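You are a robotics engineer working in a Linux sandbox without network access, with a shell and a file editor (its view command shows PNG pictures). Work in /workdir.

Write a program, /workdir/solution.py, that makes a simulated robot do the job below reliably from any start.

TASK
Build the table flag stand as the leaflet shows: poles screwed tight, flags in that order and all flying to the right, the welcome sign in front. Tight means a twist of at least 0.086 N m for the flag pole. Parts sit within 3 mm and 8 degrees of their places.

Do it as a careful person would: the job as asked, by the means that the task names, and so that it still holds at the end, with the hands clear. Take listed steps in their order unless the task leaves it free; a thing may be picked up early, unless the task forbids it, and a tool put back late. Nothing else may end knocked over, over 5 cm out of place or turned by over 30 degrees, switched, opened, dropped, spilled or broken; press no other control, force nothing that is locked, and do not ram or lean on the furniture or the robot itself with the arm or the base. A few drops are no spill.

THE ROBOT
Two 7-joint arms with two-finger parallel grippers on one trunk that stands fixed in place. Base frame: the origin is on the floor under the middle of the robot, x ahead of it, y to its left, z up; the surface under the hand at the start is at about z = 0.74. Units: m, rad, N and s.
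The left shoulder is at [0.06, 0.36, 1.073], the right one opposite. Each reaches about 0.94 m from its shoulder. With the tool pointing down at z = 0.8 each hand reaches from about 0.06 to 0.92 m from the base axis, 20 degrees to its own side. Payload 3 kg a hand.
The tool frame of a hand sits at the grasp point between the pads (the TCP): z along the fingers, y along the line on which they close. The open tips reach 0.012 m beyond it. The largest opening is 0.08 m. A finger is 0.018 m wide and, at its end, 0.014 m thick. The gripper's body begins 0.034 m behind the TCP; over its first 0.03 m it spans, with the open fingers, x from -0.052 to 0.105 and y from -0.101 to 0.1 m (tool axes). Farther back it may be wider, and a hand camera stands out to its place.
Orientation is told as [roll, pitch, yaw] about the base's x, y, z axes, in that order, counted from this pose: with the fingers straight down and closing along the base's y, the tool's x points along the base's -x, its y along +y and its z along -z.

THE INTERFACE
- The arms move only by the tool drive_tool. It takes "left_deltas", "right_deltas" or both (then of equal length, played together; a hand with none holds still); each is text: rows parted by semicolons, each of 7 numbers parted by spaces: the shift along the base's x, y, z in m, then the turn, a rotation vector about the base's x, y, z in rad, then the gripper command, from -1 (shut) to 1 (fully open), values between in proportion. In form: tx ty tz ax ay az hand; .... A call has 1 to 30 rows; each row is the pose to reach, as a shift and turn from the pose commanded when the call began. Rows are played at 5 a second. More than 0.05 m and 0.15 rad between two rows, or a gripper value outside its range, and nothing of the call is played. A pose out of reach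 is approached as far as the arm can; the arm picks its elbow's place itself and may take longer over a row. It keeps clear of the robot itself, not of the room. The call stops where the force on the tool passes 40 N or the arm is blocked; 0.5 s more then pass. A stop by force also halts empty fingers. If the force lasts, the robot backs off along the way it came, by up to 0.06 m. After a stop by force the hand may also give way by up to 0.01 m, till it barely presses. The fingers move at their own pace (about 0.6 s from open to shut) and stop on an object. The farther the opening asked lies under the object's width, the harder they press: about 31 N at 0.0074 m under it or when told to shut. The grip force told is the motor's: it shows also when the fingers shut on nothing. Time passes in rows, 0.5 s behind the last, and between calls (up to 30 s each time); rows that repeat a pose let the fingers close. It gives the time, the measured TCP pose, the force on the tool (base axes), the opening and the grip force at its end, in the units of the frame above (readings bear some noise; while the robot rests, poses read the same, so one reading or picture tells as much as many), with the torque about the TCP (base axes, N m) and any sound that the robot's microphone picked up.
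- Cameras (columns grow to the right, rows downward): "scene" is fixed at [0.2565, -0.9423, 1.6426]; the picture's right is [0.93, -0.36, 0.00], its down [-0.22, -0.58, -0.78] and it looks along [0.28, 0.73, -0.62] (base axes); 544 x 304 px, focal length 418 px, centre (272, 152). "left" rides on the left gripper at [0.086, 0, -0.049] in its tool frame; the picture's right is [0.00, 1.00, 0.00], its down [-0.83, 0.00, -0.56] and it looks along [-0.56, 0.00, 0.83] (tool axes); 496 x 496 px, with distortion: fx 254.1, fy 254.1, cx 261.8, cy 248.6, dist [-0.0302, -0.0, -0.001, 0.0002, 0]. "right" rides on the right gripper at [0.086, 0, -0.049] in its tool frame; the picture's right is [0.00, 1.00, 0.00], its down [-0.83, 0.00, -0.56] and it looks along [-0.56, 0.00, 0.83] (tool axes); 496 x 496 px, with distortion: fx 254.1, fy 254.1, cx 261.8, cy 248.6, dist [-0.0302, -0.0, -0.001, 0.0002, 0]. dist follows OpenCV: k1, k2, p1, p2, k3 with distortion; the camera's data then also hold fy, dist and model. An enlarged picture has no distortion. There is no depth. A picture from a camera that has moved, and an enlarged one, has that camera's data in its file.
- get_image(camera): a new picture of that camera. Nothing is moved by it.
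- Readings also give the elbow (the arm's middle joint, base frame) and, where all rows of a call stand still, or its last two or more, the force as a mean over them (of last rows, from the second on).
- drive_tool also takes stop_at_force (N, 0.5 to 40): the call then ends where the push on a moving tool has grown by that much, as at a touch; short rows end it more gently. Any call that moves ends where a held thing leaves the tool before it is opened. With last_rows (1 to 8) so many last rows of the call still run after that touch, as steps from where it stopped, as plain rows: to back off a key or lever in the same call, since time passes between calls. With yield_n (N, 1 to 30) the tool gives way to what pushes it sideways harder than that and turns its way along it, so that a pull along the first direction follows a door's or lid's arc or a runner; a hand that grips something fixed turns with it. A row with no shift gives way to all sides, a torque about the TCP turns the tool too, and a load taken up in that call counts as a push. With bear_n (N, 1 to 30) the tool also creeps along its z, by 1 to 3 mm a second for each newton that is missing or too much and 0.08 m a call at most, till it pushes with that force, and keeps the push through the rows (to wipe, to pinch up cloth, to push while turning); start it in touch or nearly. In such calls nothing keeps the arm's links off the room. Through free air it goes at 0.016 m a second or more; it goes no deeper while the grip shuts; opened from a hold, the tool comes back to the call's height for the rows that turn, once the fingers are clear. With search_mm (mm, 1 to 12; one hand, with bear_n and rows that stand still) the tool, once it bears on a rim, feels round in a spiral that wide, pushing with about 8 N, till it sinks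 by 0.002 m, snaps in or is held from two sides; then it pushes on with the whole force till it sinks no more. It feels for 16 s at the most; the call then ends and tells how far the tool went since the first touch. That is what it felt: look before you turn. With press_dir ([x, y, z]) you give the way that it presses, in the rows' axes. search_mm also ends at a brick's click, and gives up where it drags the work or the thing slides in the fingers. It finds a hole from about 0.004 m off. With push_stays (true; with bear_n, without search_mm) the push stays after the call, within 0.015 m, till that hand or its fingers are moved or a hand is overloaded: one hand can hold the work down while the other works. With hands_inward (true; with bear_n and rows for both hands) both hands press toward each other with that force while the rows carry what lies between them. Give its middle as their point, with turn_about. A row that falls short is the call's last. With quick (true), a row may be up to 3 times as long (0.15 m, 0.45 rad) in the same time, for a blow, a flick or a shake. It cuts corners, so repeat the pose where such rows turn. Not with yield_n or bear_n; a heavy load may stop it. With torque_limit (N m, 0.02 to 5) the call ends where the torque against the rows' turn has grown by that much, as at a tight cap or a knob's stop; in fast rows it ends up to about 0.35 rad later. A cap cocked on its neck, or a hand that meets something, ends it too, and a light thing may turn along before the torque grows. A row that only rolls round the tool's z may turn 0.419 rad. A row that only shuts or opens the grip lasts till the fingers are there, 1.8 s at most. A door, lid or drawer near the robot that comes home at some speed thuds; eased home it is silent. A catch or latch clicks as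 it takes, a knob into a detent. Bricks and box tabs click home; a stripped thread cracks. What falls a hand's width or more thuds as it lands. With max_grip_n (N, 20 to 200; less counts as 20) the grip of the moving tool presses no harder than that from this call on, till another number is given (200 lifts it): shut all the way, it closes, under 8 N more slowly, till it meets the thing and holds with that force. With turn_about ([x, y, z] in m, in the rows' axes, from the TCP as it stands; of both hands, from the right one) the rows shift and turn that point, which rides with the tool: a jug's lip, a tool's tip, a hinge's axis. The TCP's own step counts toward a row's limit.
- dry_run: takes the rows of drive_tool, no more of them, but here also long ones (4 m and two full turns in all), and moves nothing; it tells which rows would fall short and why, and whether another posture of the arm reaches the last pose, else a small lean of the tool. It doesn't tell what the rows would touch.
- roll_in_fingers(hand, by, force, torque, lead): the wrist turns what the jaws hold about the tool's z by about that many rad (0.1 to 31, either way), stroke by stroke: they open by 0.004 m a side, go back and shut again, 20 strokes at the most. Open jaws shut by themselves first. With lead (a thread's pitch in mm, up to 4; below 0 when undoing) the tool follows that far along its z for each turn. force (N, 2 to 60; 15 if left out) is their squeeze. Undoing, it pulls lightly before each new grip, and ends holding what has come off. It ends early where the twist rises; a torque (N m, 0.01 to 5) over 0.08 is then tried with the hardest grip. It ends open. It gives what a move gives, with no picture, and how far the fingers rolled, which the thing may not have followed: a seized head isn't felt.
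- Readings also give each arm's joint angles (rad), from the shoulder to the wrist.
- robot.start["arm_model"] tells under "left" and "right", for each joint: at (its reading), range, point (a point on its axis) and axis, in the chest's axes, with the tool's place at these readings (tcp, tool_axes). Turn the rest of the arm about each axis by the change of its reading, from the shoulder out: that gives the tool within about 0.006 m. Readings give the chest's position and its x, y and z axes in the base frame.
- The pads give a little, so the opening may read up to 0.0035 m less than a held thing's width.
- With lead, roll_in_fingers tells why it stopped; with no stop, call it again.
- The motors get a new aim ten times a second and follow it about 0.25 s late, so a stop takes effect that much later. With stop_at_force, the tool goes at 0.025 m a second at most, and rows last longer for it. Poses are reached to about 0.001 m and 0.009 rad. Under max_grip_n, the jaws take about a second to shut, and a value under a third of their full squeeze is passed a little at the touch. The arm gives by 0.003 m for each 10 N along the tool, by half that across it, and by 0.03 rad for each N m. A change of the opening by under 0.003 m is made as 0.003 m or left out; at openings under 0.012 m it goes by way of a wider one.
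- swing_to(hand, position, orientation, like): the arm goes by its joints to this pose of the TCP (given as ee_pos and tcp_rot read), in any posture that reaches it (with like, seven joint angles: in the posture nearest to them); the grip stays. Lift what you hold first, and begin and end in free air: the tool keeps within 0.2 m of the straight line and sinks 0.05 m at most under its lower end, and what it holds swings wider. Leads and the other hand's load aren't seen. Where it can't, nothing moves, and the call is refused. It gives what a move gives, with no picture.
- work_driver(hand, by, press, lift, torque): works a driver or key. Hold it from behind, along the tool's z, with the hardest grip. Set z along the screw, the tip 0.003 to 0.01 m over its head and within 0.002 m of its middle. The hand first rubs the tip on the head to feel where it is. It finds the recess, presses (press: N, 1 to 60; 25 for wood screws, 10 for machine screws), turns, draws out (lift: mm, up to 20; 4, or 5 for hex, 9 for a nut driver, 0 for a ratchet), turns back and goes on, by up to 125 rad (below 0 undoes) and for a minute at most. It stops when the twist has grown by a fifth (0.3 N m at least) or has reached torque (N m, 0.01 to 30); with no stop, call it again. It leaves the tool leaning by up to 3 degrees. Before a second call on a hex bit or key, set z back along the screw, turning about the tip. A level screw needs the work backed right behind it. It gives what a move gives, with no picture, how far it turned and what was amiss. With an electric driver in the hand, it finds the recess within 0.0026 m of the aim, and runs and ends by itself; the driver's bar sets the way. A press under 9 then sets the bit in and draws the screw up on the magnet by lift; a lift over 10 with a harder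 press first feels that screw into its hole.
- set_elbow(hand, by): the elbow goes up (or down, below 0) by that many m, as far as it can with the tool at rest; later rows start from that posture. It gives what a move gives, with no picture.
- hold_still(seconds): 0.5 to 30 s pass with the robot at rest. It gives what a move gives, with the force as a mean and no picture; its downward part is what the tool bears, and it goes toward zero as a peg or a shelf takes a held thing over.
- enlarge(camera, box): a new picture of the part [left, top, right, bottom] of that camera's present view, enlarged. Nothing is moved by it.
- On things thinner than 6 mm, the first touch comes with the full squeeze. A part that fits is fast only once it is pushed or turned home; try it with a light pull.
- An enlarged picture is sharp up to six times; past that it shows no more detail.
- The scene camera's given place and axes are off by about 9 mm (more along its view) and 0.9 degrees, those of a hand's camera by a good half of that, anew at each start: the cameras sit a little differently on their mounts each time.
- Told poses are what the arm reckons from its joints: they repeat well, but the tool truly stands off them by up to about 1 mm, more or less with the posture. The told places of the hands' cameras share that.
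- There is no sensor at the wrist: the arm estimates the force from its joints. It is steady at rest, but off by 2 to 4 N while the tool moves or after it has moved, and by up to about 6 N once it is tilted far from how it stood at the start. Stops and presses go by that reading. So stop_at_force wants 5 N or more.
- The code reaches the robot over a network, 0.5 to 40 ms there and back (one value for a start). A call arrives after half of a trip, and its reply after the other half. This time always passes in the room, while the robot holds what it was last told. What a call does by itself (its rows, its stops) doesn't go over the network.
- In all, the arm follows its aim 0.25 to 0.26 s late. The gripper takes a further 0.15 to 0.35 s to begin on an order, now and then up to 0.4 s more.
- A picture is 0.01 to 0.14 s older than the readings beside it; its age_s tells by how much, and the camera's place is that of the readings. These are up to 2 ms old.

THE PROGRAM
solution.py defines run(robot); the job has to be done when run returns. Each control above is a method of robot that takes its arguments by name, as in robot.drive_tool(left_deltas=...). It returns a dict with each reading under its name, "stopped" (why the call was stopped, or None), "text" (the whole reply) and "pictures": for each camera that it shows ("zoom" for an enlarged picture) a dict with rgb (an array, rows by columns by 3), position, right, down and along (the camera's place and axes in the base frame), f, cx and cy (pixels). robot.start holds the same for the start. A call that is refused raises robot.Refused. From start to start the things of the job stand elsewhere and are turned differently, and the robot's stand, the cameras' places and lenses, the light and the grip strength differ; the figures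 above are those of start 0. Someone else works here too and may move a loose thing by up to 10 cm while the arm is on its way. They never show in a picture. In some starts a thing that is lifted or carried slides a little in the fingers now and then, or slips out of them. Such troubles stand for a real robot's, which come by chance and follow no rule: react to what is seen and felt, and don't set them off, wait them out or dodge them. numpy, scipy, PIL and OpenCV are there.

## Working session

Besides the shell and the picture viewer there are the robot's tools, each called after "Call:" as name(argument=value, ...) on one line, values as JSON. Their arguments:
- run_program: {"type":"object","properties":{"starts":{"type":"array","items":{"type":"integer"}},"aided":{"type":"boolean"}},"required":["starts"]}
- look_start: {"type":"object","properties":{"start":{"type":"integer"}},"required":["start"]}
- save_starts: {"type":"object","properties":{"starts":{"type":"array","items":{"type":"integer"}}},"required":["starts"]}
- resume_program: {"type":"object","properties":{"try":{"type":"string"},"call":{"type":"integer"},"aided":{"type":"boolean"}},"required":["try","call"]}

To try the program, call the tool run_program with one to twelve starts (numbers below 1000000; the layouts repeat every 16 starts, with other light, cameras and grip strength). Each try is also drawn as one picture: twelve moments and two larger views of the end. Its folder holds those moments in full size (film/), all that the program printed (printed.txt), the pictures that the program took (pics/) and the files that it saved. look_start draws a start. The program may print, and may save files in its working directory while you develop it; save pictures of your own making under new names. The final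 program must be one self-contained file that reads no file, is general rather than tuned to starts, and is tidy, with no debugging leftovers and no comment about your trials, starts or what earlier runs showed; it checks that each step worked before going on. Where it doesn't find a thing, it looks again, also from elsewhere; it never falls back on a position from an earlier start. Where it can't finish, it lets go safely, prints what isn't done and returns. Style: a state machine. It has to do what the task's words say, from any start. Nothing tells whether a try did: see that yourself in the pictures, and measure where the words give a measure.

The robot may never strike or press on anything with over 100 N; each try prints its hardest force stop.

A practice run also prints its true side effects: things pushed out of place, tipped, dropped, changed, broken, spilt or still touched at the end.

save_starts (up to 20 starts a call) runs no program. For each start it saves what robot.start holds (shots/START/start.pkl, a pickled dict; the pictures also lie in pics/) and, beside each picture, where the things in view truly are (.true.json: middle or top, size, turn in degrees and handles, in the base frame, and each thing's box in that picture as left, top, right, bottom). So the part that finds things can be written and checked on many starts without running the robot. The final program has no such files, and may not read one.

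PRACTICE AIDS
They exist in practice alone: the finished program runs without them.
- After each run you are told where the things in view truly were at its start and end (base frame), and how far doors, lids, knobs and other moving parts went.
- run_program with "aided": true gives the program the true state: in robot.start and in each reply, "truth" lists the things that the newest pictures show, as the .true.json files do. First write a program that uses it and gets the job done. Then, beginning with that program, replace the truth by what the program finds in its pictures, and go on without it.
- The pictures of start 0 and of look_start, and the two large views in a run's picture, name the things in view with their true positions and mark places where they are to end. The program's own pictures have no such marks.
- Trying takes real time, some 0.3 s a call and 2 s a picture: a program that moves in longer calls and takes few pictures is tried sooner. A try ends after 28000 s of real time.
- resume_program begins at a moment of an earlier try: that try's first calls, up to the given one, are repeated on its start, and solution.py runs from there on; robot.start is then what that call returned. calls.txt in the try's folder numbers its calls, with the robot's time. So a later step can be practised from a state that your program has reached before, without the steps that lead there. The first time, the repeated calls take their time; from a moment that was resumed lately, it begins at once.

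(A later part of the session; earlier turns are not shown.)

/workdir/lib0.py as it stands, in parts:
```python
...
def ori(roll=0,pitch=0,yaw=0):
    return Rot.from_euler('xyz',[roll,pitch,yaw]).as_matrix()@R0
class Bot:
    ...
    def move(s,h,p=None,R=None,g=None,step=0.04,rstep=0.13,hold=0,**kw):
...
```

Call:
run_program(starts=[7], aided=true)

```text
start 7: the program ran to its end; ended at 5 s after 8 calls; force stops 0; side effects: none; picture: runs/003_start7/film.png
truly, at the start (base frame, m): weighted flag base middle [0.623, 0.214, 0.764], turned -89.0 degrees; rosette middle [0.572, 0.587, 0.744], turned -50.0 degrees; table flag middle [0.858, -0.062, 0.784], turned -88.0 degrees; ball finial middle [0.565, -0.147, 0.755], turned -61.0 degrees; rosette middle [0.718, 0.198, 0.744], turned -115.0 degrees; table flag middle [0.818, -0.064, 0.784], turned -88.0 degrees; ball finial middle [0.543, 0.006, 0.755], turned 44.0 degrees; rosette middle [0.813, 0.128, 0.744], turned 60.0 degrees; table flag middle [0.778, -0.065, 0.784], turned -88.0 degrees; ball finial middle [0.638, -0.05, 0.755], turned 146.0 degrees; rosette middle [0.494, 0.375, 0.744], turned 93.0 degrees; table flag middle [0.738, -0.067, 0.784], turned -88.0 degrees; ball finial middle [0.777, -0.205, 0.755], turned -171.0 degrees; welcome sign middle [0.693, -0.074, 0.764], turned -88.0 degrees; flag pole middle [0.655, 0.525, 0.839], turned 90.0 degrees; flag pole middle [0.725, 0.525, 0.839], turned 90.0 degrees
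truly, at the end (base frame, m): weighted flag base middle [0.623, 0.214, 0.764], turned -89.0 degrees; rosette middle [0.572, 0.587, 0.744], turned -50.0 degrees; table flag middle [0.858, -0.062, 0.784], turned -88.0 degrees; ball finial middle [0.565, -0.147, 0.755], turned -61.0 degrees; rosette middle [0.718, 0.198, 0.744], turned -115.0 degrees; table flag middle [0.818, -0.064, 0.784], turned -88.0 degrees; ball finial middle [0.543, 0.006, 0.755], turned 44.0 degrees; rosette middle [0.813, 0.128, 0.744], turned 60.0 degrees; table flag middle [0.778, -0.065, 0.784], turned -88.0 degrees; ball finial middle [0.638, -0.05, 0.755], turned 146.0 degrees; rosette middle [0.494, 0.375, 0.744], turned 93.0 degrees; table flag middle [0.738, -0.067, 0.784], turned -88.0 degrees; ball finial middle [0.777, -0.205, 0.755], turned -171.0 degrees; welcome sign middle [0.693, -0.074, 0.764], turned -88.0 degrees; flag pole middle [0.655, 0.525, 0.839], turned 90.0 degrees; flag pole middle [0.725, 0.525, 0.839], turned 90.0 degrees
ce', 'right_wrist_torque', 'right_opening', 'right_grasp_force', 'right_joint angles', 'right_elbow', "left joints allow a turn about the tool's z of", 'chest position', 'chest axes', 'truth', 'pictures'])
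dict_keys([])
clock: 4.9
left_ee_pos: [0.4506, 0.5496, 1.0998]
left_tcp_rot: [0.0, -0.002, 0.002]
left_contact_force: [-1.7, -0.9, -0.9]
left_wrist_torque: [0.12, 0.17, -0.1]
left_opening: 0.08
left_grasp_force: 0.0
left_joint angles: [-0.208, -0.377, -0.223, 2.382, -0.091, 1.127, -0.375]
left_elbow: [0.0161, 0.3691, 1.396]
right_ee_pos: [0.7007, 0.1489, 1.0808]
right_tcp_rot: [0.002, -0.554, -0.005]
right_contact_force: [-2.4, -0.1, 1.0]
right_wrist_torque: [0.06, -0.11, 0.11]
right_opening: 0.08
right_grasp_force: 0.0
right_joint angles: [0.688, 0.689, 0.065, 1.178, -0.513, 0.908, 0.977]
right_elbow: [0.2608, -0.1881, 1.2641]
right joints allow a turn about the tool's z of: [1.222, -4.712]
chest position: [0.0, -0.0, 1.0729]
chest axes: [[1.0, 0.0, 0.0], [0.0, 1.0, 0.0], [0.0, 0.0, 1.0]]
taken
1.87 times; it has an f, cx and cy of its own {'position': array([0.6018, 0.1486, 1.0771]), 'right': array([0.0054, 1.    , 0.0012]), 'down': array([ 0.4088, -0.0033,  0.9126]), 'along': array([ 0.9126, -0.0044, -0.4088]), 'f': 476.2, 'cx': 251.5, 'cy': 244.6, 'age_s': 0.036, 'rgb': (496, 496, 3)}
3.77 times; it has an f, cx and cy of its own {'position': array([0.6018, 0.1486, 1.0771]), 'right': array([0.0054, 1.    , 0.0013]), 'down': array([ 0.4088, -0.0033,  0.9126]), 'along': array([ 0.9126, -0.0044, -0.4088]), 'f': 957.7, 'cx': 502.7, 'cy': 375.9, 'age_s': 0.023, 'rgb': (496, 496, 3)}
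3.77 times; it has an f, cx and cy of its own {'position': array([0.6018, 0.1486, 1.0771]), 'right': array([0.0053, 1.    , 0.0013]), 'down': array([ 0.4088, -0.0034,  0.9126]), 'along': array([ 0.9126, -0.0044, -0.4088]), 'f': 958.9, 'cx': 6.7, 'cy': 376.1, 'age_s': 0.02, 'rgb': (496, 496, 3)}
3.74 times; it has an f, cx and cy of its own {'position': array([0.6018, 0.1486, 1.0771]), 'right': array([0.0053, 1.    , 0.0013]), 'down': array([ 0.4088, -0.0034,  0.9126]), 'along': array([ 0.9126, -0.0044, -0.4088]), 'f': 950.4, 'cx': 502.3, 'cy': -5.2, 'age_s': 0.04, 'rgb': (496, 496, 3)}
3.75 times; it has an f, cx and cy of its own {'position': array([0.6018, 0.1486, 1.0771]), 'right': array([0.0054, 1.    , 0.0013]), 'down': array([ 0.4088, -0.0034,  0.9126]), 'along': array([ 0.9126, -0.0044, -0.4088]), 'f': 951.7, 'cx': 7.1, 'cy': -5.2, 'age_s': 0.026, 'rgb': (496, 496, 3)}
```

```bash
cd /workdir; ls -R runs/003_start7; cat runs/003_start7/calls.txt; head -c 5000 runs/003_start7/printed.txt | tail -c 2600; cat > mont.py <<'E'
import sys
from PIL import Image
# mont.py out cols scale rot files...
out,cols,sc,rot=sys.argv[1],int(sys.argv[2]),float(sys.argv[3]),int(sys.argv[4])
ims=[Image.open(f).convert('RGB') for f in sys.argv[5:]]
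ims=[i.rotate(rot,expand=True).resize((int((i.width if rot%180==0 else i.height)*sc),int((i.height if rot%180==0 else i.width)*sc)),Image.LANCZOS) for i in ims]
w=max(i.width for i in ims);h=max(i.height for i in ims)
W=Image.new('RGB',(w*cols,h*((len(ims)+cols-1)//cols)))
for k,i in enumerate(ims): W.paste(i,(w*(k%cols),h*(k//cols)))
W.save(out)
E
python3 mont.py v/a.png 3 1 180 runs/003_start7/pics/00[1-9]*.png
```

```text
runs/003_start7:
calls.txt
film
film.png
pics
printed.txt
solution.py

runs/003_start7/film:
00_0s.png
01_0s.png
02_0s.png
03_5s.png
04_5s.png
05_5s.png
06_5s.png
07_5s.png
08_5s.png
09_5s.png
10_5s.png
11_5s.png

runs/003_start7/pics:
000_left.json
000_left.png
000_right.json
000_right.png
000_scene.json
000_scene.png
003_right.json
003_right.png
004_zoom.json
004_zoom.png
005_zoom.json
005_zoom.png
006_zoom.json
006_zoom.png
008_zoom.json
008_zoom.png
009_zoom.json
009_zoom.png
1 1.8 s drive_tool
2 4.9 s drive_tool
3 4.9 s get_image
4 5.0 s enlarge
5 5.0 s enlarge
6 5.0 s enlarge
7 5.0 s enlarge
8 5.0 s enlarge
]
left_wrist_torque: [0.25, 0.23, -0.1]
left_opening: 0.08
left_grasp_force: 0.0
left_joint angles: [-0.208, -0.375, -0.225, 2.381, -0.087, 1.129, -0.38]
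left_elbow: [0.0159, 0.3701, 1.3972]
right_ee_pos: [0.5635, -0.1563, 1.0282]
right_tcp_rot: [0.0, 0.0, 0.002]
right_contact_force: [0.0, -0.2, -0.7]
right_wrist_torque: [-0.03, -0.31, -0.04]
right_opening: 0.08
right_grasp_force: 0.0
right_joint angles: [0.304, 0.031, 0.08, 2.147, -0.003, 0.963, 0.386]
right_elbow: [0.1461, -0.326, 1.3859]
left joints allow a turn about the tool's z of: [4.014, -2.618]
chest position: [0.0001, -0.0001, 1.0729]
chest axes: [[1.0, 0.0001, -0.0001], [-0.0001, 1.0, 0.0001], [0.0001, -0.0001, 1.0]]
dict_keys(['stopped', 'text', 'clock', 'left_ee_pos', 'left_tcp_rot', 'left_contact_force', 'left_wrist_torque', 'left_opening', 'left_grasp_force', 'left_joint angles', 'left_elbow', 'right_ee_pos', 'right_tcp_rot', 'right_contact_force', 'right_wrist_torque', 'right_opening', 'right_grasp_force', 'right_joint angles', 'right_elbow', "left joints allow a turn about the tool's z of", 'chest position', 'chest axes', 'truth', 'pictures'])
dict_keys([])
clock: 4.9
left_ee_pos: [0.4506, 0.5496, 1.0998]
left_tcp_rot: [0.0, -0.002, 0.002]
left_contact_force: [-1.7, -0.9, -0.9]
left_wrist_torque: [0.12, 0.17, -0.1]
left_opening: 0.08
left_grasp_force: 0.0
left_joint angles: [-0.208, -0.377, -0.223, 2.382, -0.091, 1.127, -0.375]
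left_elbow: [0.0161, 0.3691, 1.396]
right_ee_pos: [0.7007, 0.1489, 1.0808]
right_tcp_rot: [0.002, -0.554, -0.005]
right_contact_force: [-2.4, -0.1, 1.0]
right_wrist_torque: [0.06, -0.11, 0.11]
right_opening: 0.08
right_grasp_force: 0.0
right_joint angles: [0.688, 0.689, 0.065, 1.178, -0.513, 0.908, 0.977]
right_elbow: [0.2608, -0.1881, 1.2641]
right joints allow a turn about the tool's z of: [1.222, -4.712]
chest position: [0.0, -0.0, 1.0729]
chest axes: [[1.0, 0.0, 0.0], [0.0, 1.0, 0.0], [0.0, 0.0, 1.0]]
taken
1.87 times; it has an f, cx and cy of its own {'position': array([0.6018, 0.1486, 1.0771]), 'right': array([0.0054, 1.    , 0.0012]), 'down': array([ 0.4088, -0.0033,  0.9126]), 'along': array([ 0.9126, -0.0044, -0.4088]), 'f': 476.2, 'cx': 251.5, 'cy': 244.6, 'age_s': 0.036, 'rgb': (496, 496, 3)}
3.77 times; it has an f, cx and cy of its own {'position': array([0.6018, 0.1486, 1.0771]), 'right': array([0.0054, 1.    , 0.0013]), 'down': array([ 0.4088, -0.0033,  0.9126]), 'along': array([ 0.9126, -0.0044, -0.4088]), 'f': 957.7, 'cx': 502.7, 'cy': 375.9, 'age_s': 0.023, 'rgb': (496, 496, 3)}
3.77 times; it has an f, cx and cy of its own {'position': array([0
```

View /workdir/v/a.png

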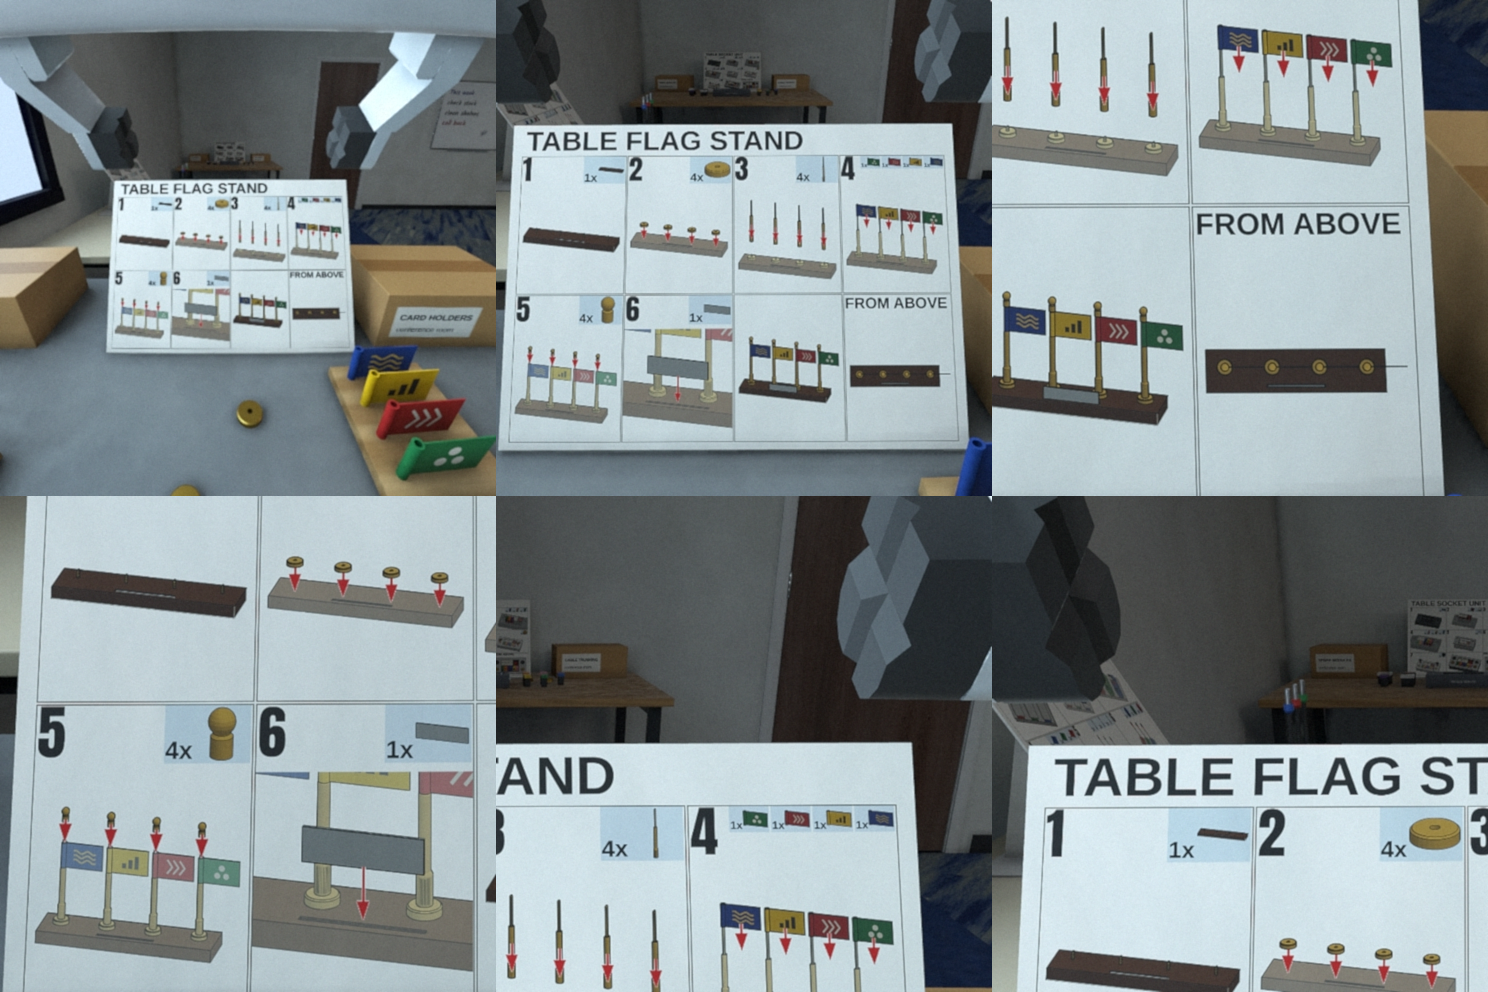

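```bash
cd /workdir; cat lib0.py > solution.py; cat >> solution.py <<'E'
def campose(target,dist,yaw,elev):
    # tool pose such that the camera looks at target from dist, heading yaw, looking down by elev
    R=ori(0,elev-math.atan2(0.83,0.56),yaw)
    al=R@np.array([-0.56,0,0.83]); c=np.array(target)-al*dist
    return c-R@np.array([0.086,0,-0.049]),R
def zoom(robot,h,half,cx=262,cy=249):
    return robot.enlarge(camera=h,box=[cx-half,cy-half,cx+half,cy+half])
def run(robot):
    b=Bot(robot)
    # poles from the side
    p,R=campose([0.69,0.56,0.84],0.3,0.3,0.5); b.move('left',p,R); robot.get_image(camera='left'); zoom(robot,'left',100); zoom(robot,'left',50,262,300); zoom(robot,'left',50,262,190)
    p,R=campose([0.69,0.56,0.90],0.2,0.0,1.1); b.move('left',p,R); robot.get_image(camera='left'); zoom(robot,'left',100)
    b.move('left',[0.5,0.4,1.05],ori())
    p,R=campose([0.494,0.375,0.745],0.15,0,0.98); b.move('left',p,R); robot.get_image(camera='left'); zoom(robot,'left',50)
    p,R=campose([0.623,0.26,0.77],0.17,0,0.7); b.move('left',p,R); robot.get_image(camera='left'); zoom(robot,'left',50)
    b.move('left',[0.45,0.55,1.1],ori())
    p,R=campose([0.74,-0.067,0.785],0.22,0,0.6); b.move('right',p,R); robot.get_image(camera='right'); zoom(robot,'right',90)
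    p,R=campose([0.79,-0.067,0.785],0.2,0,1.3); b.move('right',p,R); robot.get_image(camera='right'); zoom(robot,'right',110)
    p,R=campose([0.76,-0.04,0.785],0.22,-1.3,0.7); b.move('right',p,R); robot.get_image(camera='right'); zoom(robot,'right',110)
    b.move('right',[0.565,-0.147,0.95],ori())
    p,R=campose([0.565,-0.147,0.755],0.16,0,0.65); b.move('right',p,R); robot.get_image(camera='right'); zoom(robot,'right',42)
    b.move('right',[0.565,-0.147,0.95],ori())
E

```

```text
(no output)
```

Call:
run_program(starts=[7])

```text
start 7: the program ran to its end; ended at 24 s after 30 calls; force stops 0; side effects: none; picture: runs/004_start7/film.png
truly, at the start (base frame, m): weighted flag base middle [0.623, 0.214, 0.764], turned -89.0 degrees; rosette middle [0.572, 0.587, 0.744], turned -50.0 degrees; table flag middle [0.858, -0.062, 0.784], turned -88.0 degrees; ball finial middle [0.565, -0.147, 0.755], turned -61.0 degrees; rosette middle [0.718, 0.198, 0.744], turned -115.0 degrees; table flag middle [0.818, -0.064, 0.784], turned -88.0 degrees; ball finial middle [0.543, 0.006, 0.755], turned 44.0 degrees; rosette middle [0.813, 0.128, 0.744], turned 60.0 degrees; table flag middle [0.778, -0.065, 0.784], turned -88.0 degrees; ball finial middle [0.638, -0.05, 0.755], turned 146.0 degrees; rosette middle [0.494, 0.375, 0.744], turned 93.0 degrees; table flag middle [0.738, -0.067, 0.784], turned -88.0 degrees; ball finial middle [0.777, -0.205, 0.755], turned -171.0 degrees; welcome sign middle [0.693, -0.074, 0.764], turned -88.0 degrees; flag pole middle [0.655, 0.525, 0.839], turned 90.0 degrees; flag pole middle [0.725, 0.525, 0.839], turned 90.0 degrees
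truly, at the end (base frame, m): weighted flag base middle [0.623, 0.214, 0.764], turned -89.0 degrees; rosette middle [0.572, 0.587, 0.744], turned -50.0 degrees; table flag middle [0.858, -0.062, 0.784], turned -88.0 degrees; ball finial middle [0.565, -0.147, 0.755], turned -61.0 degrees; rosette middle [0.718, 0.198, 0.744], turned -115.0 degrees; table flag middle [0.818, -0.064, 0.784], turned -88.0 degrees; ball finial middle [0.543, 0.006, 0.755], turned 44.0 degrees; rosette middle [0.813, 0.128, 0.744], turned 60.0 degrees; table flag middle [0.778, -0.065, 0.784], turned -88.0 degrees; ball finial middle [0.638, -0.05, 0.755], turned 146.0 degrees; rosette middle [0.494, 0.375, 0.744], turned 93.0 degrees; table flag middle [0.738, -0.067, 0.784], turned -88.0 degrees; ball finial middle [0.777, -0.205, 0.755], turned -171.0 degrees; welcome sign middle [0.693, -0.074, 0.764], turned -88.0 degrees; flag pole middle [0.655, 0.525, 0.839], turned 90.0 degrees; flag pole middle [0.725, 0.525, 0.839], turned 90.0 degrees
```

```bash
cd /workdir; ls runs/004_start7/pics/*.png; python3 mont.py v/a.png 3 1 180 $(ls runs/004_start7/pics/*.png | grep -v 000_ | head -9);python3 mont.py v/b.png 3 1 180 $(ls runs/004_start7/pics/*.png | grep -v 000_ | tail -n +10)
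```

```text
runs/004_start7/pics/000_left.png
runs/004_start7/pics/000_right.png
runs/004_start7/pics/000_scene.png
runs/004_start7/pics/002_left.png
runs/004_start7/pics/003_zoom.png
runs/004_start7/pics/004_zoom.png
runs/004_start7/pics/005_zoom.png
runs/004_start7/pics/007_left.png
runs/004_start7/pics/008_zoom.png
runs/004_start7/pics/012_left.png
runs/004_start7/pics/013_zoom.png
runs/004_start7/pics/015_left.png
runs/004_start7/pics/016_zoom.png
runs/004_start7/pics/020_right.png
runs/004_start7/pics/021_zoom.png
runs/004_start7/pics/023_right.png
runs/004_start7/pics/024_zoom.png
runs/004_start7/pics/027_right.png
runs/004_start7/pics/028_zoom.png
runs/004_start7/pics/031_right.png
runs/004_start7/pics/032_zoom.png
```

View /workdir/v/a.png

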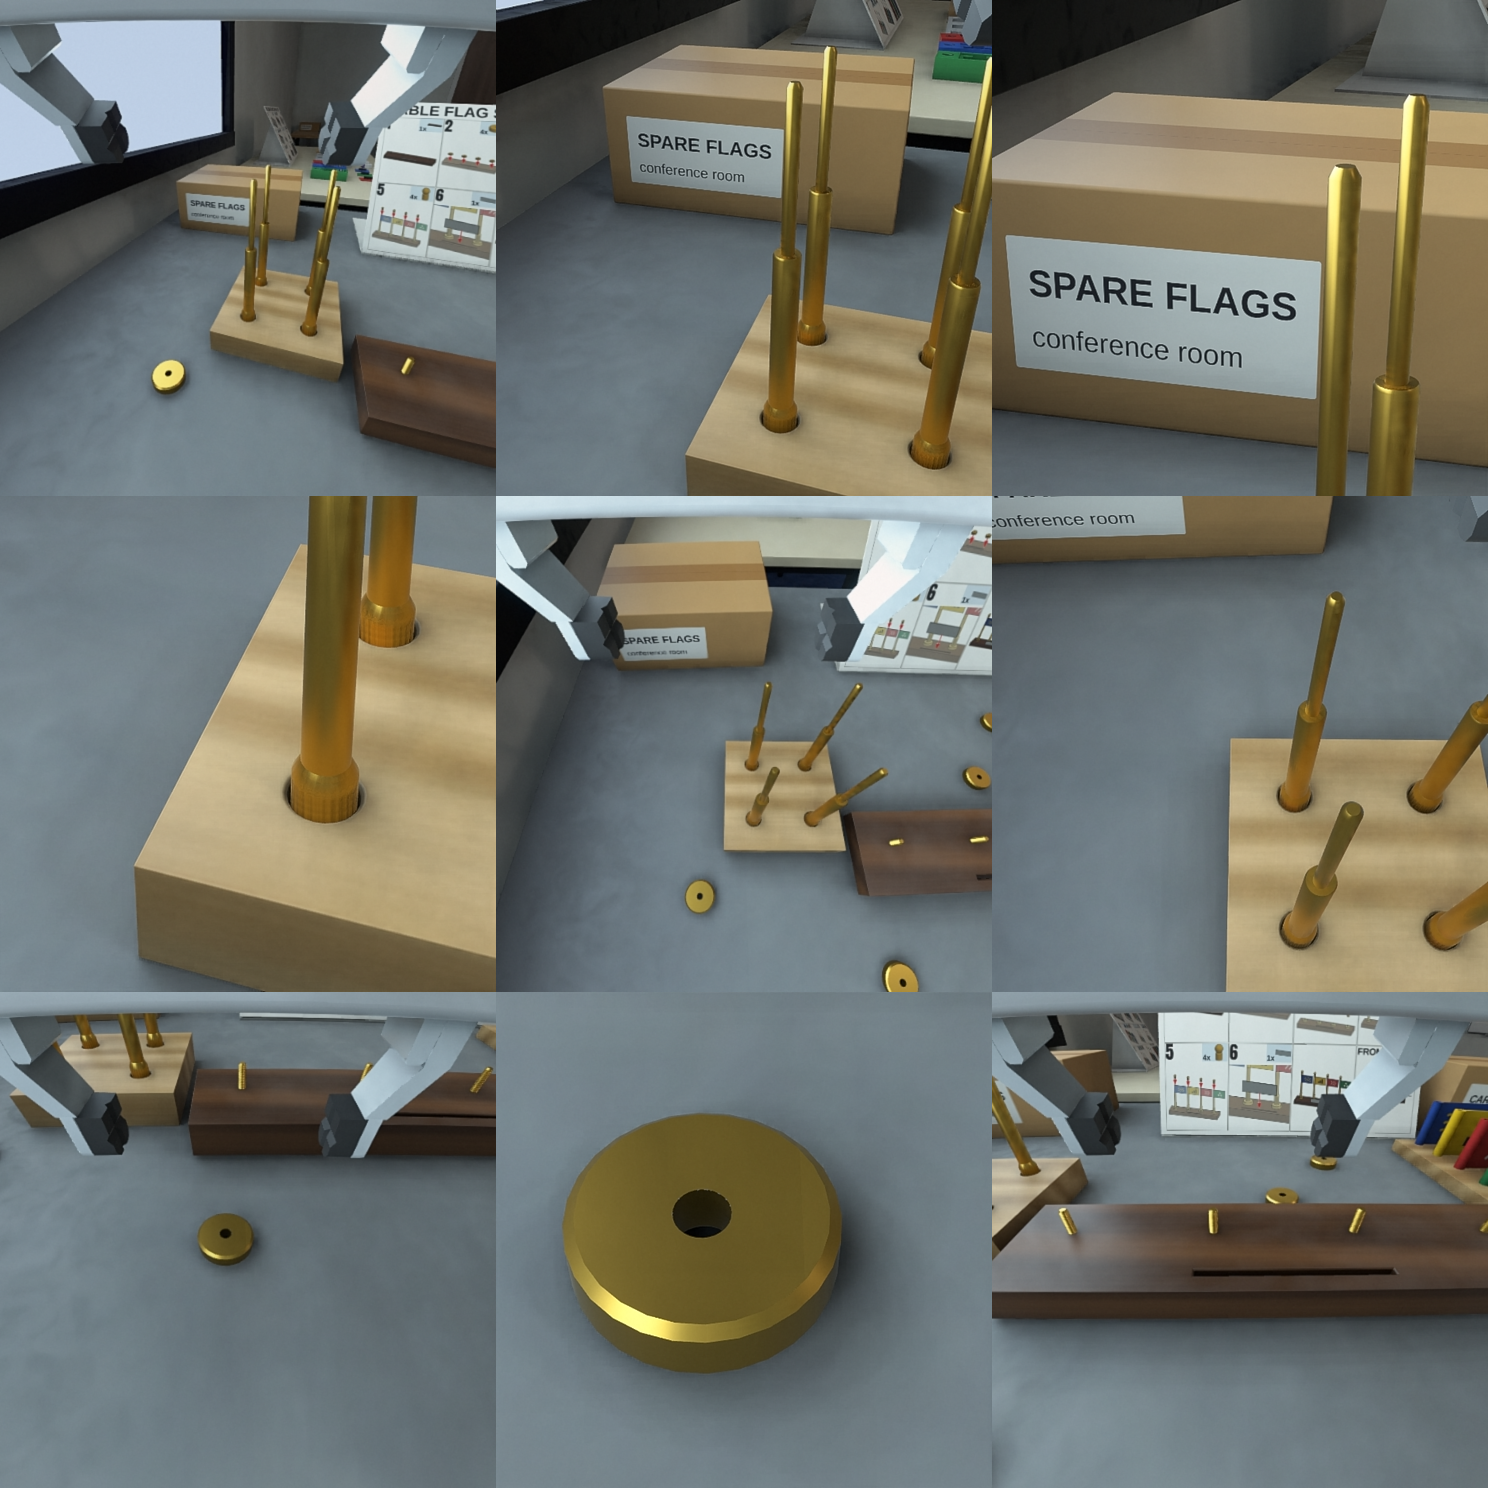

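View /workdir/v/b.png

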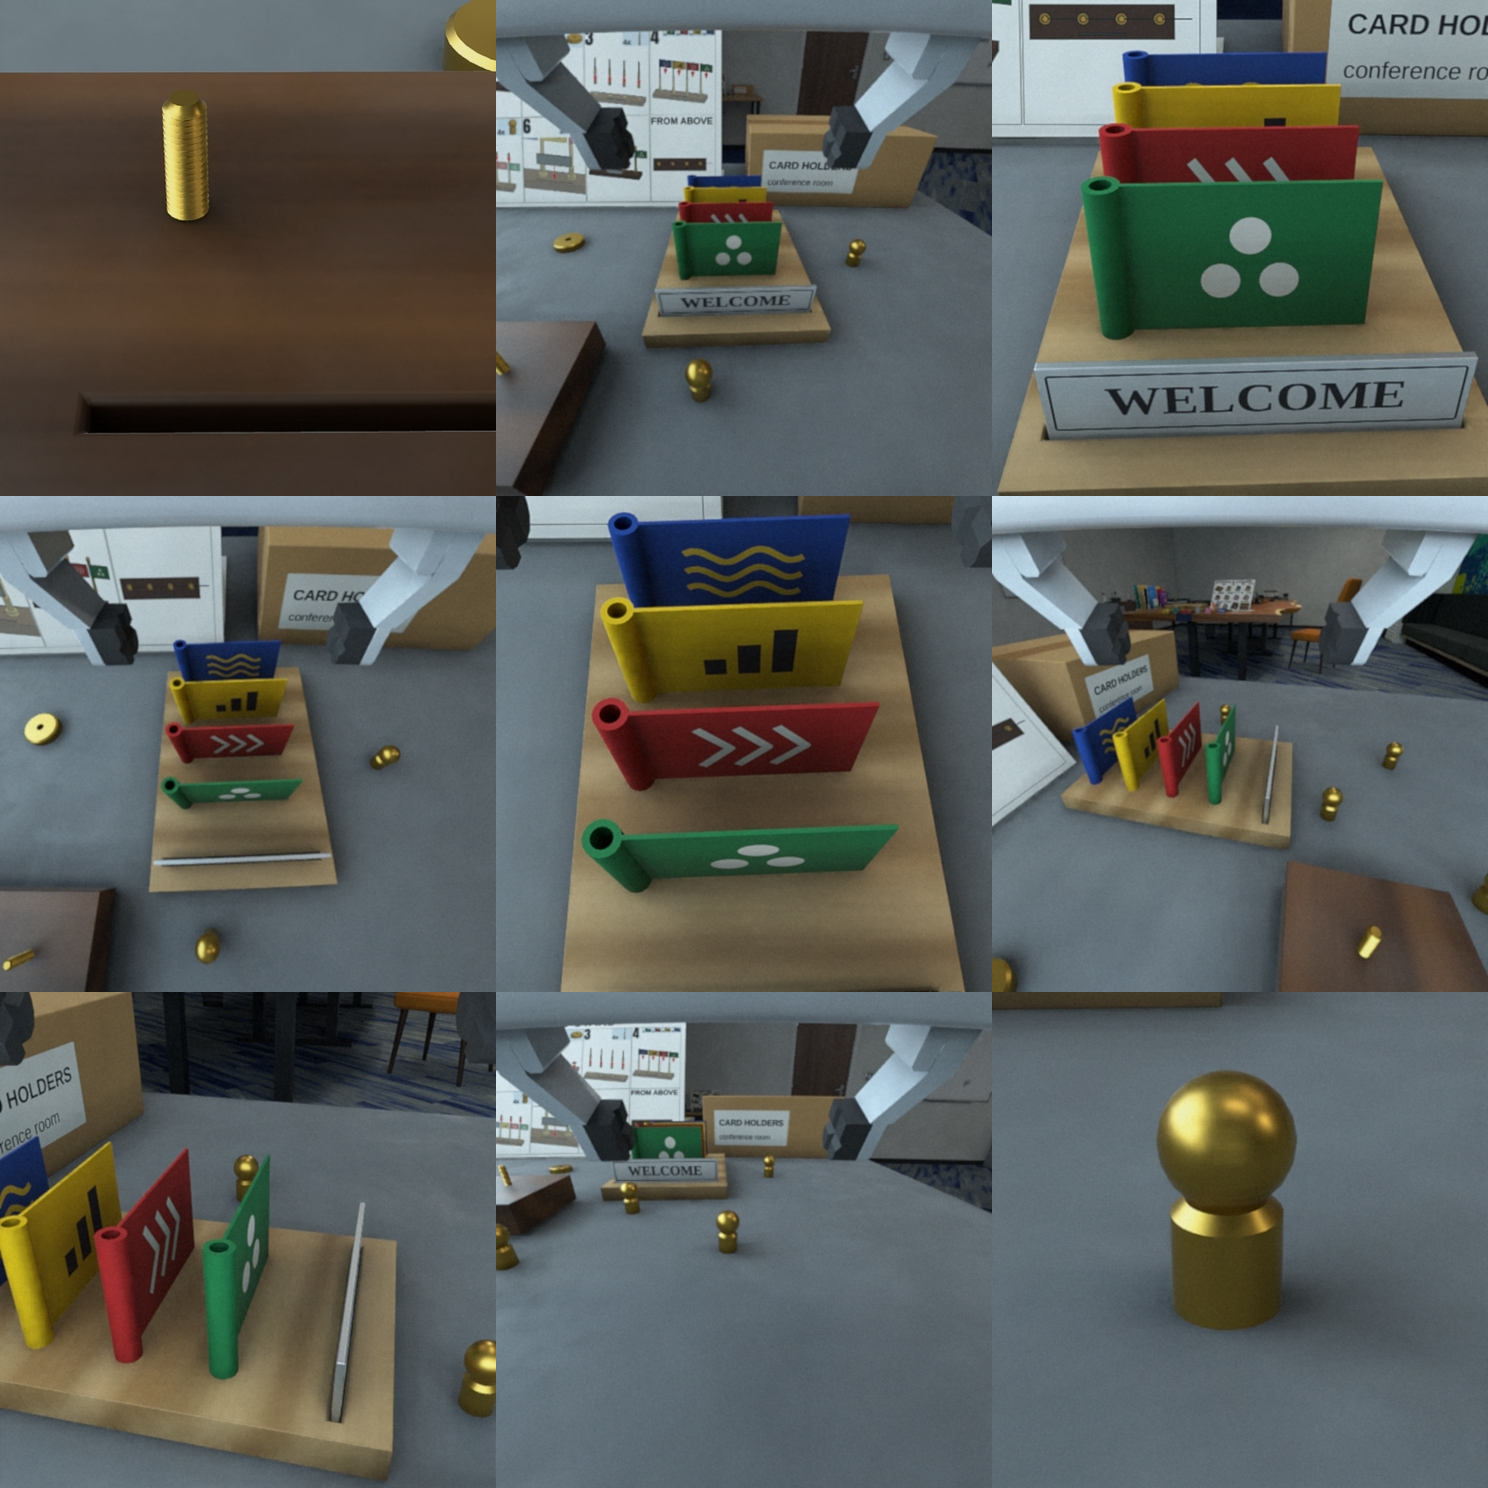

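```bash
cd /workdir; cat lib0.py > solution.py; cat >> solution.py <<'E'
def campose(target,dist,yaw,elev):
    R=ori(0,elev-math.atan2(0.83,0.56),yaw)
    al=R@np.array([-0.56,0,0.83]); c=np.array(target)-al*dist
    return c-R@np.array([0.086,0,-0.049]),R
def zoom(robot,h,half,cx=262,cy=249):
    return robot.enlarge(camera=h,box=[cx-half,cy-half,cx+half,cy+half])
def run(robot):
    b=Bot(robot)
    def rep(tag,h,o):
        print(tag,'%.1f'%o['clock'],np.round((np.array(o[h+'_ee_pos'])-b.p[h])*1000,2),np.round(Rot.from_matrix(ori(*o[h+'_tcp_rot'])@b.R[h].T).as_rotvec()*1000,1),o[h+'_contact_force'],o[h+'_wrist_torque'])
    h='right'
    rep('move',h,b.move(h,[0.55,-0.2,0.95],ori()))
    for i in range(3): rep('hold',h,robot.hold_still(seconds=0.5))
    rep('hold2',h,robot.hold_still(seconds=2))
    for d in ([1,0,0],[.5,0,0],[-.5,0,0],[-.5,0,0],[0,.5,0],[0,.5,0],[0,-.3,0],[0,0,-20],[0,0,-20],[0,0,40]):
        rep(str(d),h,b.move(h,b.p[h]+np.array(d)/1000,step=0.005))
        rep('hold',h,robot.hold_still(seconds=0.5))
    rep('yaw',h,b.move(h,None,ori(0,0,1.57)))
    for i in range(2): rep('hold',h,robot.hold_still(seconds=0.5))
    rep('pitch',h,b.move(h,None,ori(0.004,0,1.57)))
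    rep('hold',h,robot.hold_still(seconds=0.5))
    o=robot.dry_run(right_deltas='0.1 0.1 0 0 0 0 1; 0.2 0.3 0 0 0 0 1; 0.2 0.5 0 0 0 0 1'); print(o)
    b.move(h,[0.5,-0.1,1.0],ori(0,0,0))
    p,R=campose([0.5,-0.1,1.12],0.42,-1.57,0.25); print(p); 
    b.move('left',[0.5,0.36,1.15],ori(0,0,-1.57)); o=b.move('left',p,R); print(o['text'])
    log=[]
    for yaw in (0,1.57,-1.57):
        o=b.move(h,None,ori(0,0,yaw),g=1 if yaw<=0 else -1,hold=3); o=zoom(robot,'left',120); log.append(o)
    o=zoom(robot,'left',45,262,190); log.append(o)
    b.move(h,None,None,g=-1,hold=5); o=zoom(robot,'left',45,262,190); log.append(o)
    o=robot.get_image(camera='right');log.append(o)
    pickle.dump((robot.start,log),open('log.pkl','wb'))
E

```

```text
(no output)
```

Call:
run_program(starts=[7])

```text
start 7: the program ran to its end; ended at 57 s after 44 calls; force stops 0; side effects: none; picture: runs/005_start7/film.png
truly, at the start (base frame, m): weighted flag base middle [0.623, 0.214, 0.764], turned -89.0 degrees; rosette middle [0.572, 0.587, 0.744], turned -50.0 degrees; table flag middle [0.858, -0.062, 0.784], turned -88.0 degrees; ball finial middle [0.565, -0.147, 0.755], turned -61.0 degrees; rosette middle [0.718, 0.198, 0.744], turned -115.0 degrees; table flag middle [0.818, -0.064, 0.784], turned -88.0 degrees; ball finial middle [0.543, 0.006, 0.755], turned 44.0 degrees; rosette middle [0.813, 0.128, 0.744], turned 60.0 degrees; table flag middle [0.778, -0.065, 0.784], turned -88.0 degrees; ball finial middle [0.638, -0.05, 0.755], turned 146.0 degrees; rosette middle [0.494, 0.375, 0.744], turned 93.0 degrees; table flag middle [0.738, -0.067, 0.784], turned -88.0 degrees; ball finial middle [0.777, -0.205, 0.755], turned -171.0 degrees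; welcome sign middle [0.693, -0.074, 0.764], turned -88.0 degrees; flag pole middle [0.655, 0.525, 0.839], turned 90.0 degrees; flag pole middle [0.725, 0.525, 0.839], turned 90.0 degrees
truly, at the end (base frame, m): weighted flag base middle [0.623, 0.214, 0.764], turned -89.0 degrees; rosette middle [0.572, 0.587, 0.744], turned -50.0 degrees; table flag middle [0.858, -0.062, 0.784], turned -88.0 degrees; ball finial middle [0.565, -0.147, 0.755], turned -61.0 degrees; rosette middle [0.718, 0.198, 0.744], turned -115.0 degrees; table flag middle [0.818, -0.064, 0.784], turned -88.0 degrees; ball finial middle [0.543, 0.006, 0.755], turned 44.0 degrees; rosette middle [0.813, 0.128, 0.744], turned 60.0 degrees; table flag middle [0.778, -0.065, 0.784], turned -88.0 degrees; ball finial middle [0.638, -0.05, 0.755], turned 146.0 degrees; rosette middle [0.494, 0.375, 0.744], turned 93.0 degrees; table flag middle [0.738, -0.067, 0.784], turned -88.0 degrees; ball finial middle [0.777, -0.205, 0.755], turned -171.0 degrees; welcome sign middle [0.693, -0.074, 0.764], turned -88.0 degrees; flag pole middle [0.655, 0.525, 0.839], turned 90.0 degrees; flag pole middle [0.725, 0.525, 0.839], turned 90.0 degrees
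.2] [0. 0. 0.] [-0.9, 0.6, 1.1] [-0.12, -0.17, 0.08]
hold 15.4 [ 0.5 -0.8  0.1] [0. 0. 2.] [-1.1, 0.5, 1.2] [-0.13, -0.17, 0.09]
[0, 0.5, 0] 16.1 [-0.5 -0.4  0. ] [0. 0. 2.] [-0.6, 0.8, 0.3] [0.06, -0.15, 0.05]
hold 17.1 [-0.4 -0.4  0. ] [0. 0. 2.] [-0.7, 0.8, 0.1] [0.07, -0.17, 0.05]
[0, -0.3, 0] 17.9 [-0.4 -0.1  0. ] [0. 0. 0.] [-0.6, 0.8, -0.1] [0.05, -0.16, 0.04]
hold 18.9 [-0.4 -0.1  0. ] [0. 0. 2.] [-0.9, 0.6, 0.2] [0.08, -0.19, 0.06]
[0, 0, -20] 20.4 [ 0.2 -0.1 -0.1] [0. 0. 0.] [-2.4, -0.4, 1.5] [0.04, -0.29, 0.13]
hold 21.4 [ 0.2 -0.1  0. ] [0. 0. 2.] [-2.1, -0.4, 1.5] [0.03, -0.31, 0.16]
[0, 0, -20] 22.9 [ 0.4  0.2 -0.4] [0. 0. 0.] [-1.2, -1.4, 0.8] [0.02, -0.22, 0.24]
hold 24.0 [ 0.5  0.2 -0.2] [0. 0. 0.] [-1.0, -1.3, 0.8] [0.02, -0.2, 0.24]
[0, 0, 40] 26.3 [-0.3  0.  -0.1] [0. 0. 2.] [-0.9, -1.0, -0.4] [-0.04, -0.26, 0.09]
hold 27.3 [-0.3  0.1 -0.2] [0. 0. 0.] [-0.7, -0.8, -0.2] [-0.04, -0.24, 0.07]
yaw 30.4 [-0.   0.1 -0.1] [-2.  2.  2.] [-1.7, -1.2, -0.1] [0.09, -0.16, 0.03]
hold 31.4 [ 0.1  0.  -0.1] [-2.  2. -1.] [-1.7, -1.2, -0.2] [0.1, -0.16, 0.04]
hold 32.5 [ 0.1  0.  -0.1] [-2.  2. -1.] [-1.7, -1.1, -0.1] [0.08, -0.17, 0.05]
pitch 33.2 [ 0.1  0.  -0.1] [-2. -2. -1.] [-1.7, -1.2, 0.0] [0.09, -0.16, 0.04]
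hold 34.2 [ 0.1  0.  -0.1] [-2. -2. -1.] [-1.6, -1.3, 0.1] [0.09, -0.16, 0.03]
{'stopped': None, 'text': 'right hand would fall short: row 2, 3 (row 2: the arm is stretched; short by 0.033 m and 0.0 rad; no clear posture reaches the last pose from here)', 'right hand would fall short': 'row 2, 3 (row 2: the arm is stretched; short by 0.033 m and 0.0 rad; no clear posture reaches the last pose from here)', 'pictures': {}}
[0.49975263 0.21063301 1.24461089]
clock: 42.2
left_ee_pos: [0.4997, 0.2106, 1.245]
left_tcp_rot: [-0.002, -0.724, -1.569]
left_contact_force: [-4.1, -0.1, -1.2]
left_wrist_torque: [0.1, -0.05, 0.4]
left_opening: 0.08
left_grasp_force: 0.1
left_joint angles: [0.396, -0.4, -0.279, 2.152, 0.632, 1.321, -1.583]
left_elbow: [0.0228, 0.3999, 1.3948]
right_ee_pos: [0.5, -0.0999, 1.0005]
right_tcp_rot: [0.0, -0.003, -0.002]
right_contact_force: [-1.8, -1.8, 1.1]
right_wrist_torque: [0.2, -0.31, -0.05]
right_opening: 0.08
right_grasp_force: 0.0
right_joint angles: [0.319, -0.023, 0.215, 2.292, 0.005, 0.869, 0.532]
right_elbow: [0.1241, -0.3201, 1.3911]
left joints allow a turn about the tool's z of: [3.142, -3.665]
chest position: [0.0, 0.0001, 1.0729]
chest axes: [[1.0, 0.0, 0.0001], [0.0, 1.0, -0.0001], [-0.0001, 0.0001, 1.0]]
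```

```bash
cd /workdir; head -16 runs/005_start7/printed.txt; ls runs/005_start7; python3 mont.py v/a.png 3 1 180 $(ls runs/005_start7/pics/*.png | grep -v 000_ )
```

```text
move 1.2 [-0.1 -0.3  0. ] [ 2. -2.  2.] [-0.8, 0.6, 1.7] [-0.11, -0.18, 0.06]
hold 2.2 [-0.1 -0.2  0. ] [0. 0. 2.] [-1.0, 0.8, 1.5] [-0.1, -0.18, 0.07]
hold 3.2 [-0.1 -0.2  0. ] [0. 0. 0.] [-1.0, 1.1, 1.4] [-0.12, -0.2, 0.07]
hold 4.2 [-0.1 -0.2  0. ] [0. 0. 2.] [-1.0, 0.7, 1.6] [-0.08, -0.17, 0.08]
hold2 6.7 [-0.1 -0.2  0. ] [0. 0. 0.] [-0.9, 0.8, 1.4] [-0.09, -0.17, 0.09]
[1, 0, 0] 7.5 [-0.1 -0.4  0.2] [0. 0. 2.] [-1.0, 0.6, 1.1] [-0.14, -0.17, 0.07]
hold 8.5 [ 0.  -0.3  0.1] [0. 0. 2.] [-1.1, 0.6, 1.1] [-0.14, -0.19, 0.08]
[0.5, 0, 0] 9.2 [-0.5 -0.3  0.2] [0. 0. 2.] [-0.9, 0.7, 1.1] [-0.15, -0.17, 0.09]
hold 10.2 [-0.5 -0.3  0.2] [0. 0. 0.] [-0.7, 0.5, 1.1] [-0.12, -0.14, 0.08]
[-0.5, 0, 0] 10.9 [ 0.  -0.3  0.1] [0. 0. 2.] [-1.0, 0.6, 1.1] [-0.13, -0.17, 0.09]
hold 11.9 [ 0.  -0.3  0.2] [0. 0. 2.] [-0.8, 0.9, 1.1] [-0.14, -0.16, 0.08]
[-0.5, 0, 0] 12.7 [ 0.5 -0.3  0.1] [0. 0. 2.] [-0.8, 0.6, 1.1] [-0.14, -0.14, 0.08]
hold 13.7 [ 0.5 -0.3  0.2] [0. 0. 2.] [-1.1, 0.6, 1.2] [-0.12, -0.18, 0.08]
[0, 0.5, 0] 14.4 [ 0.5 -0.8  0.2] [0. 0. 0.] [-0.9, 0.6, 1.1] [-0.12, -0.17, 0.08]
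hold 15.4 [ 0.5 -0.8  0.1] [0. 0. 2.] [-1.1, 0.5, 1.2] [-0.13, -0.17, 0.09]
[0, 0.5, 0] 16.1 [-0.5 -0.4  0. ] [0. 0. 2.] [-0.6, 0.8, 0.3] [0.06, -0.15, 0.05]
calls.txt
film
film.png
log.pkl
pics
printed.txt
solution.py
```

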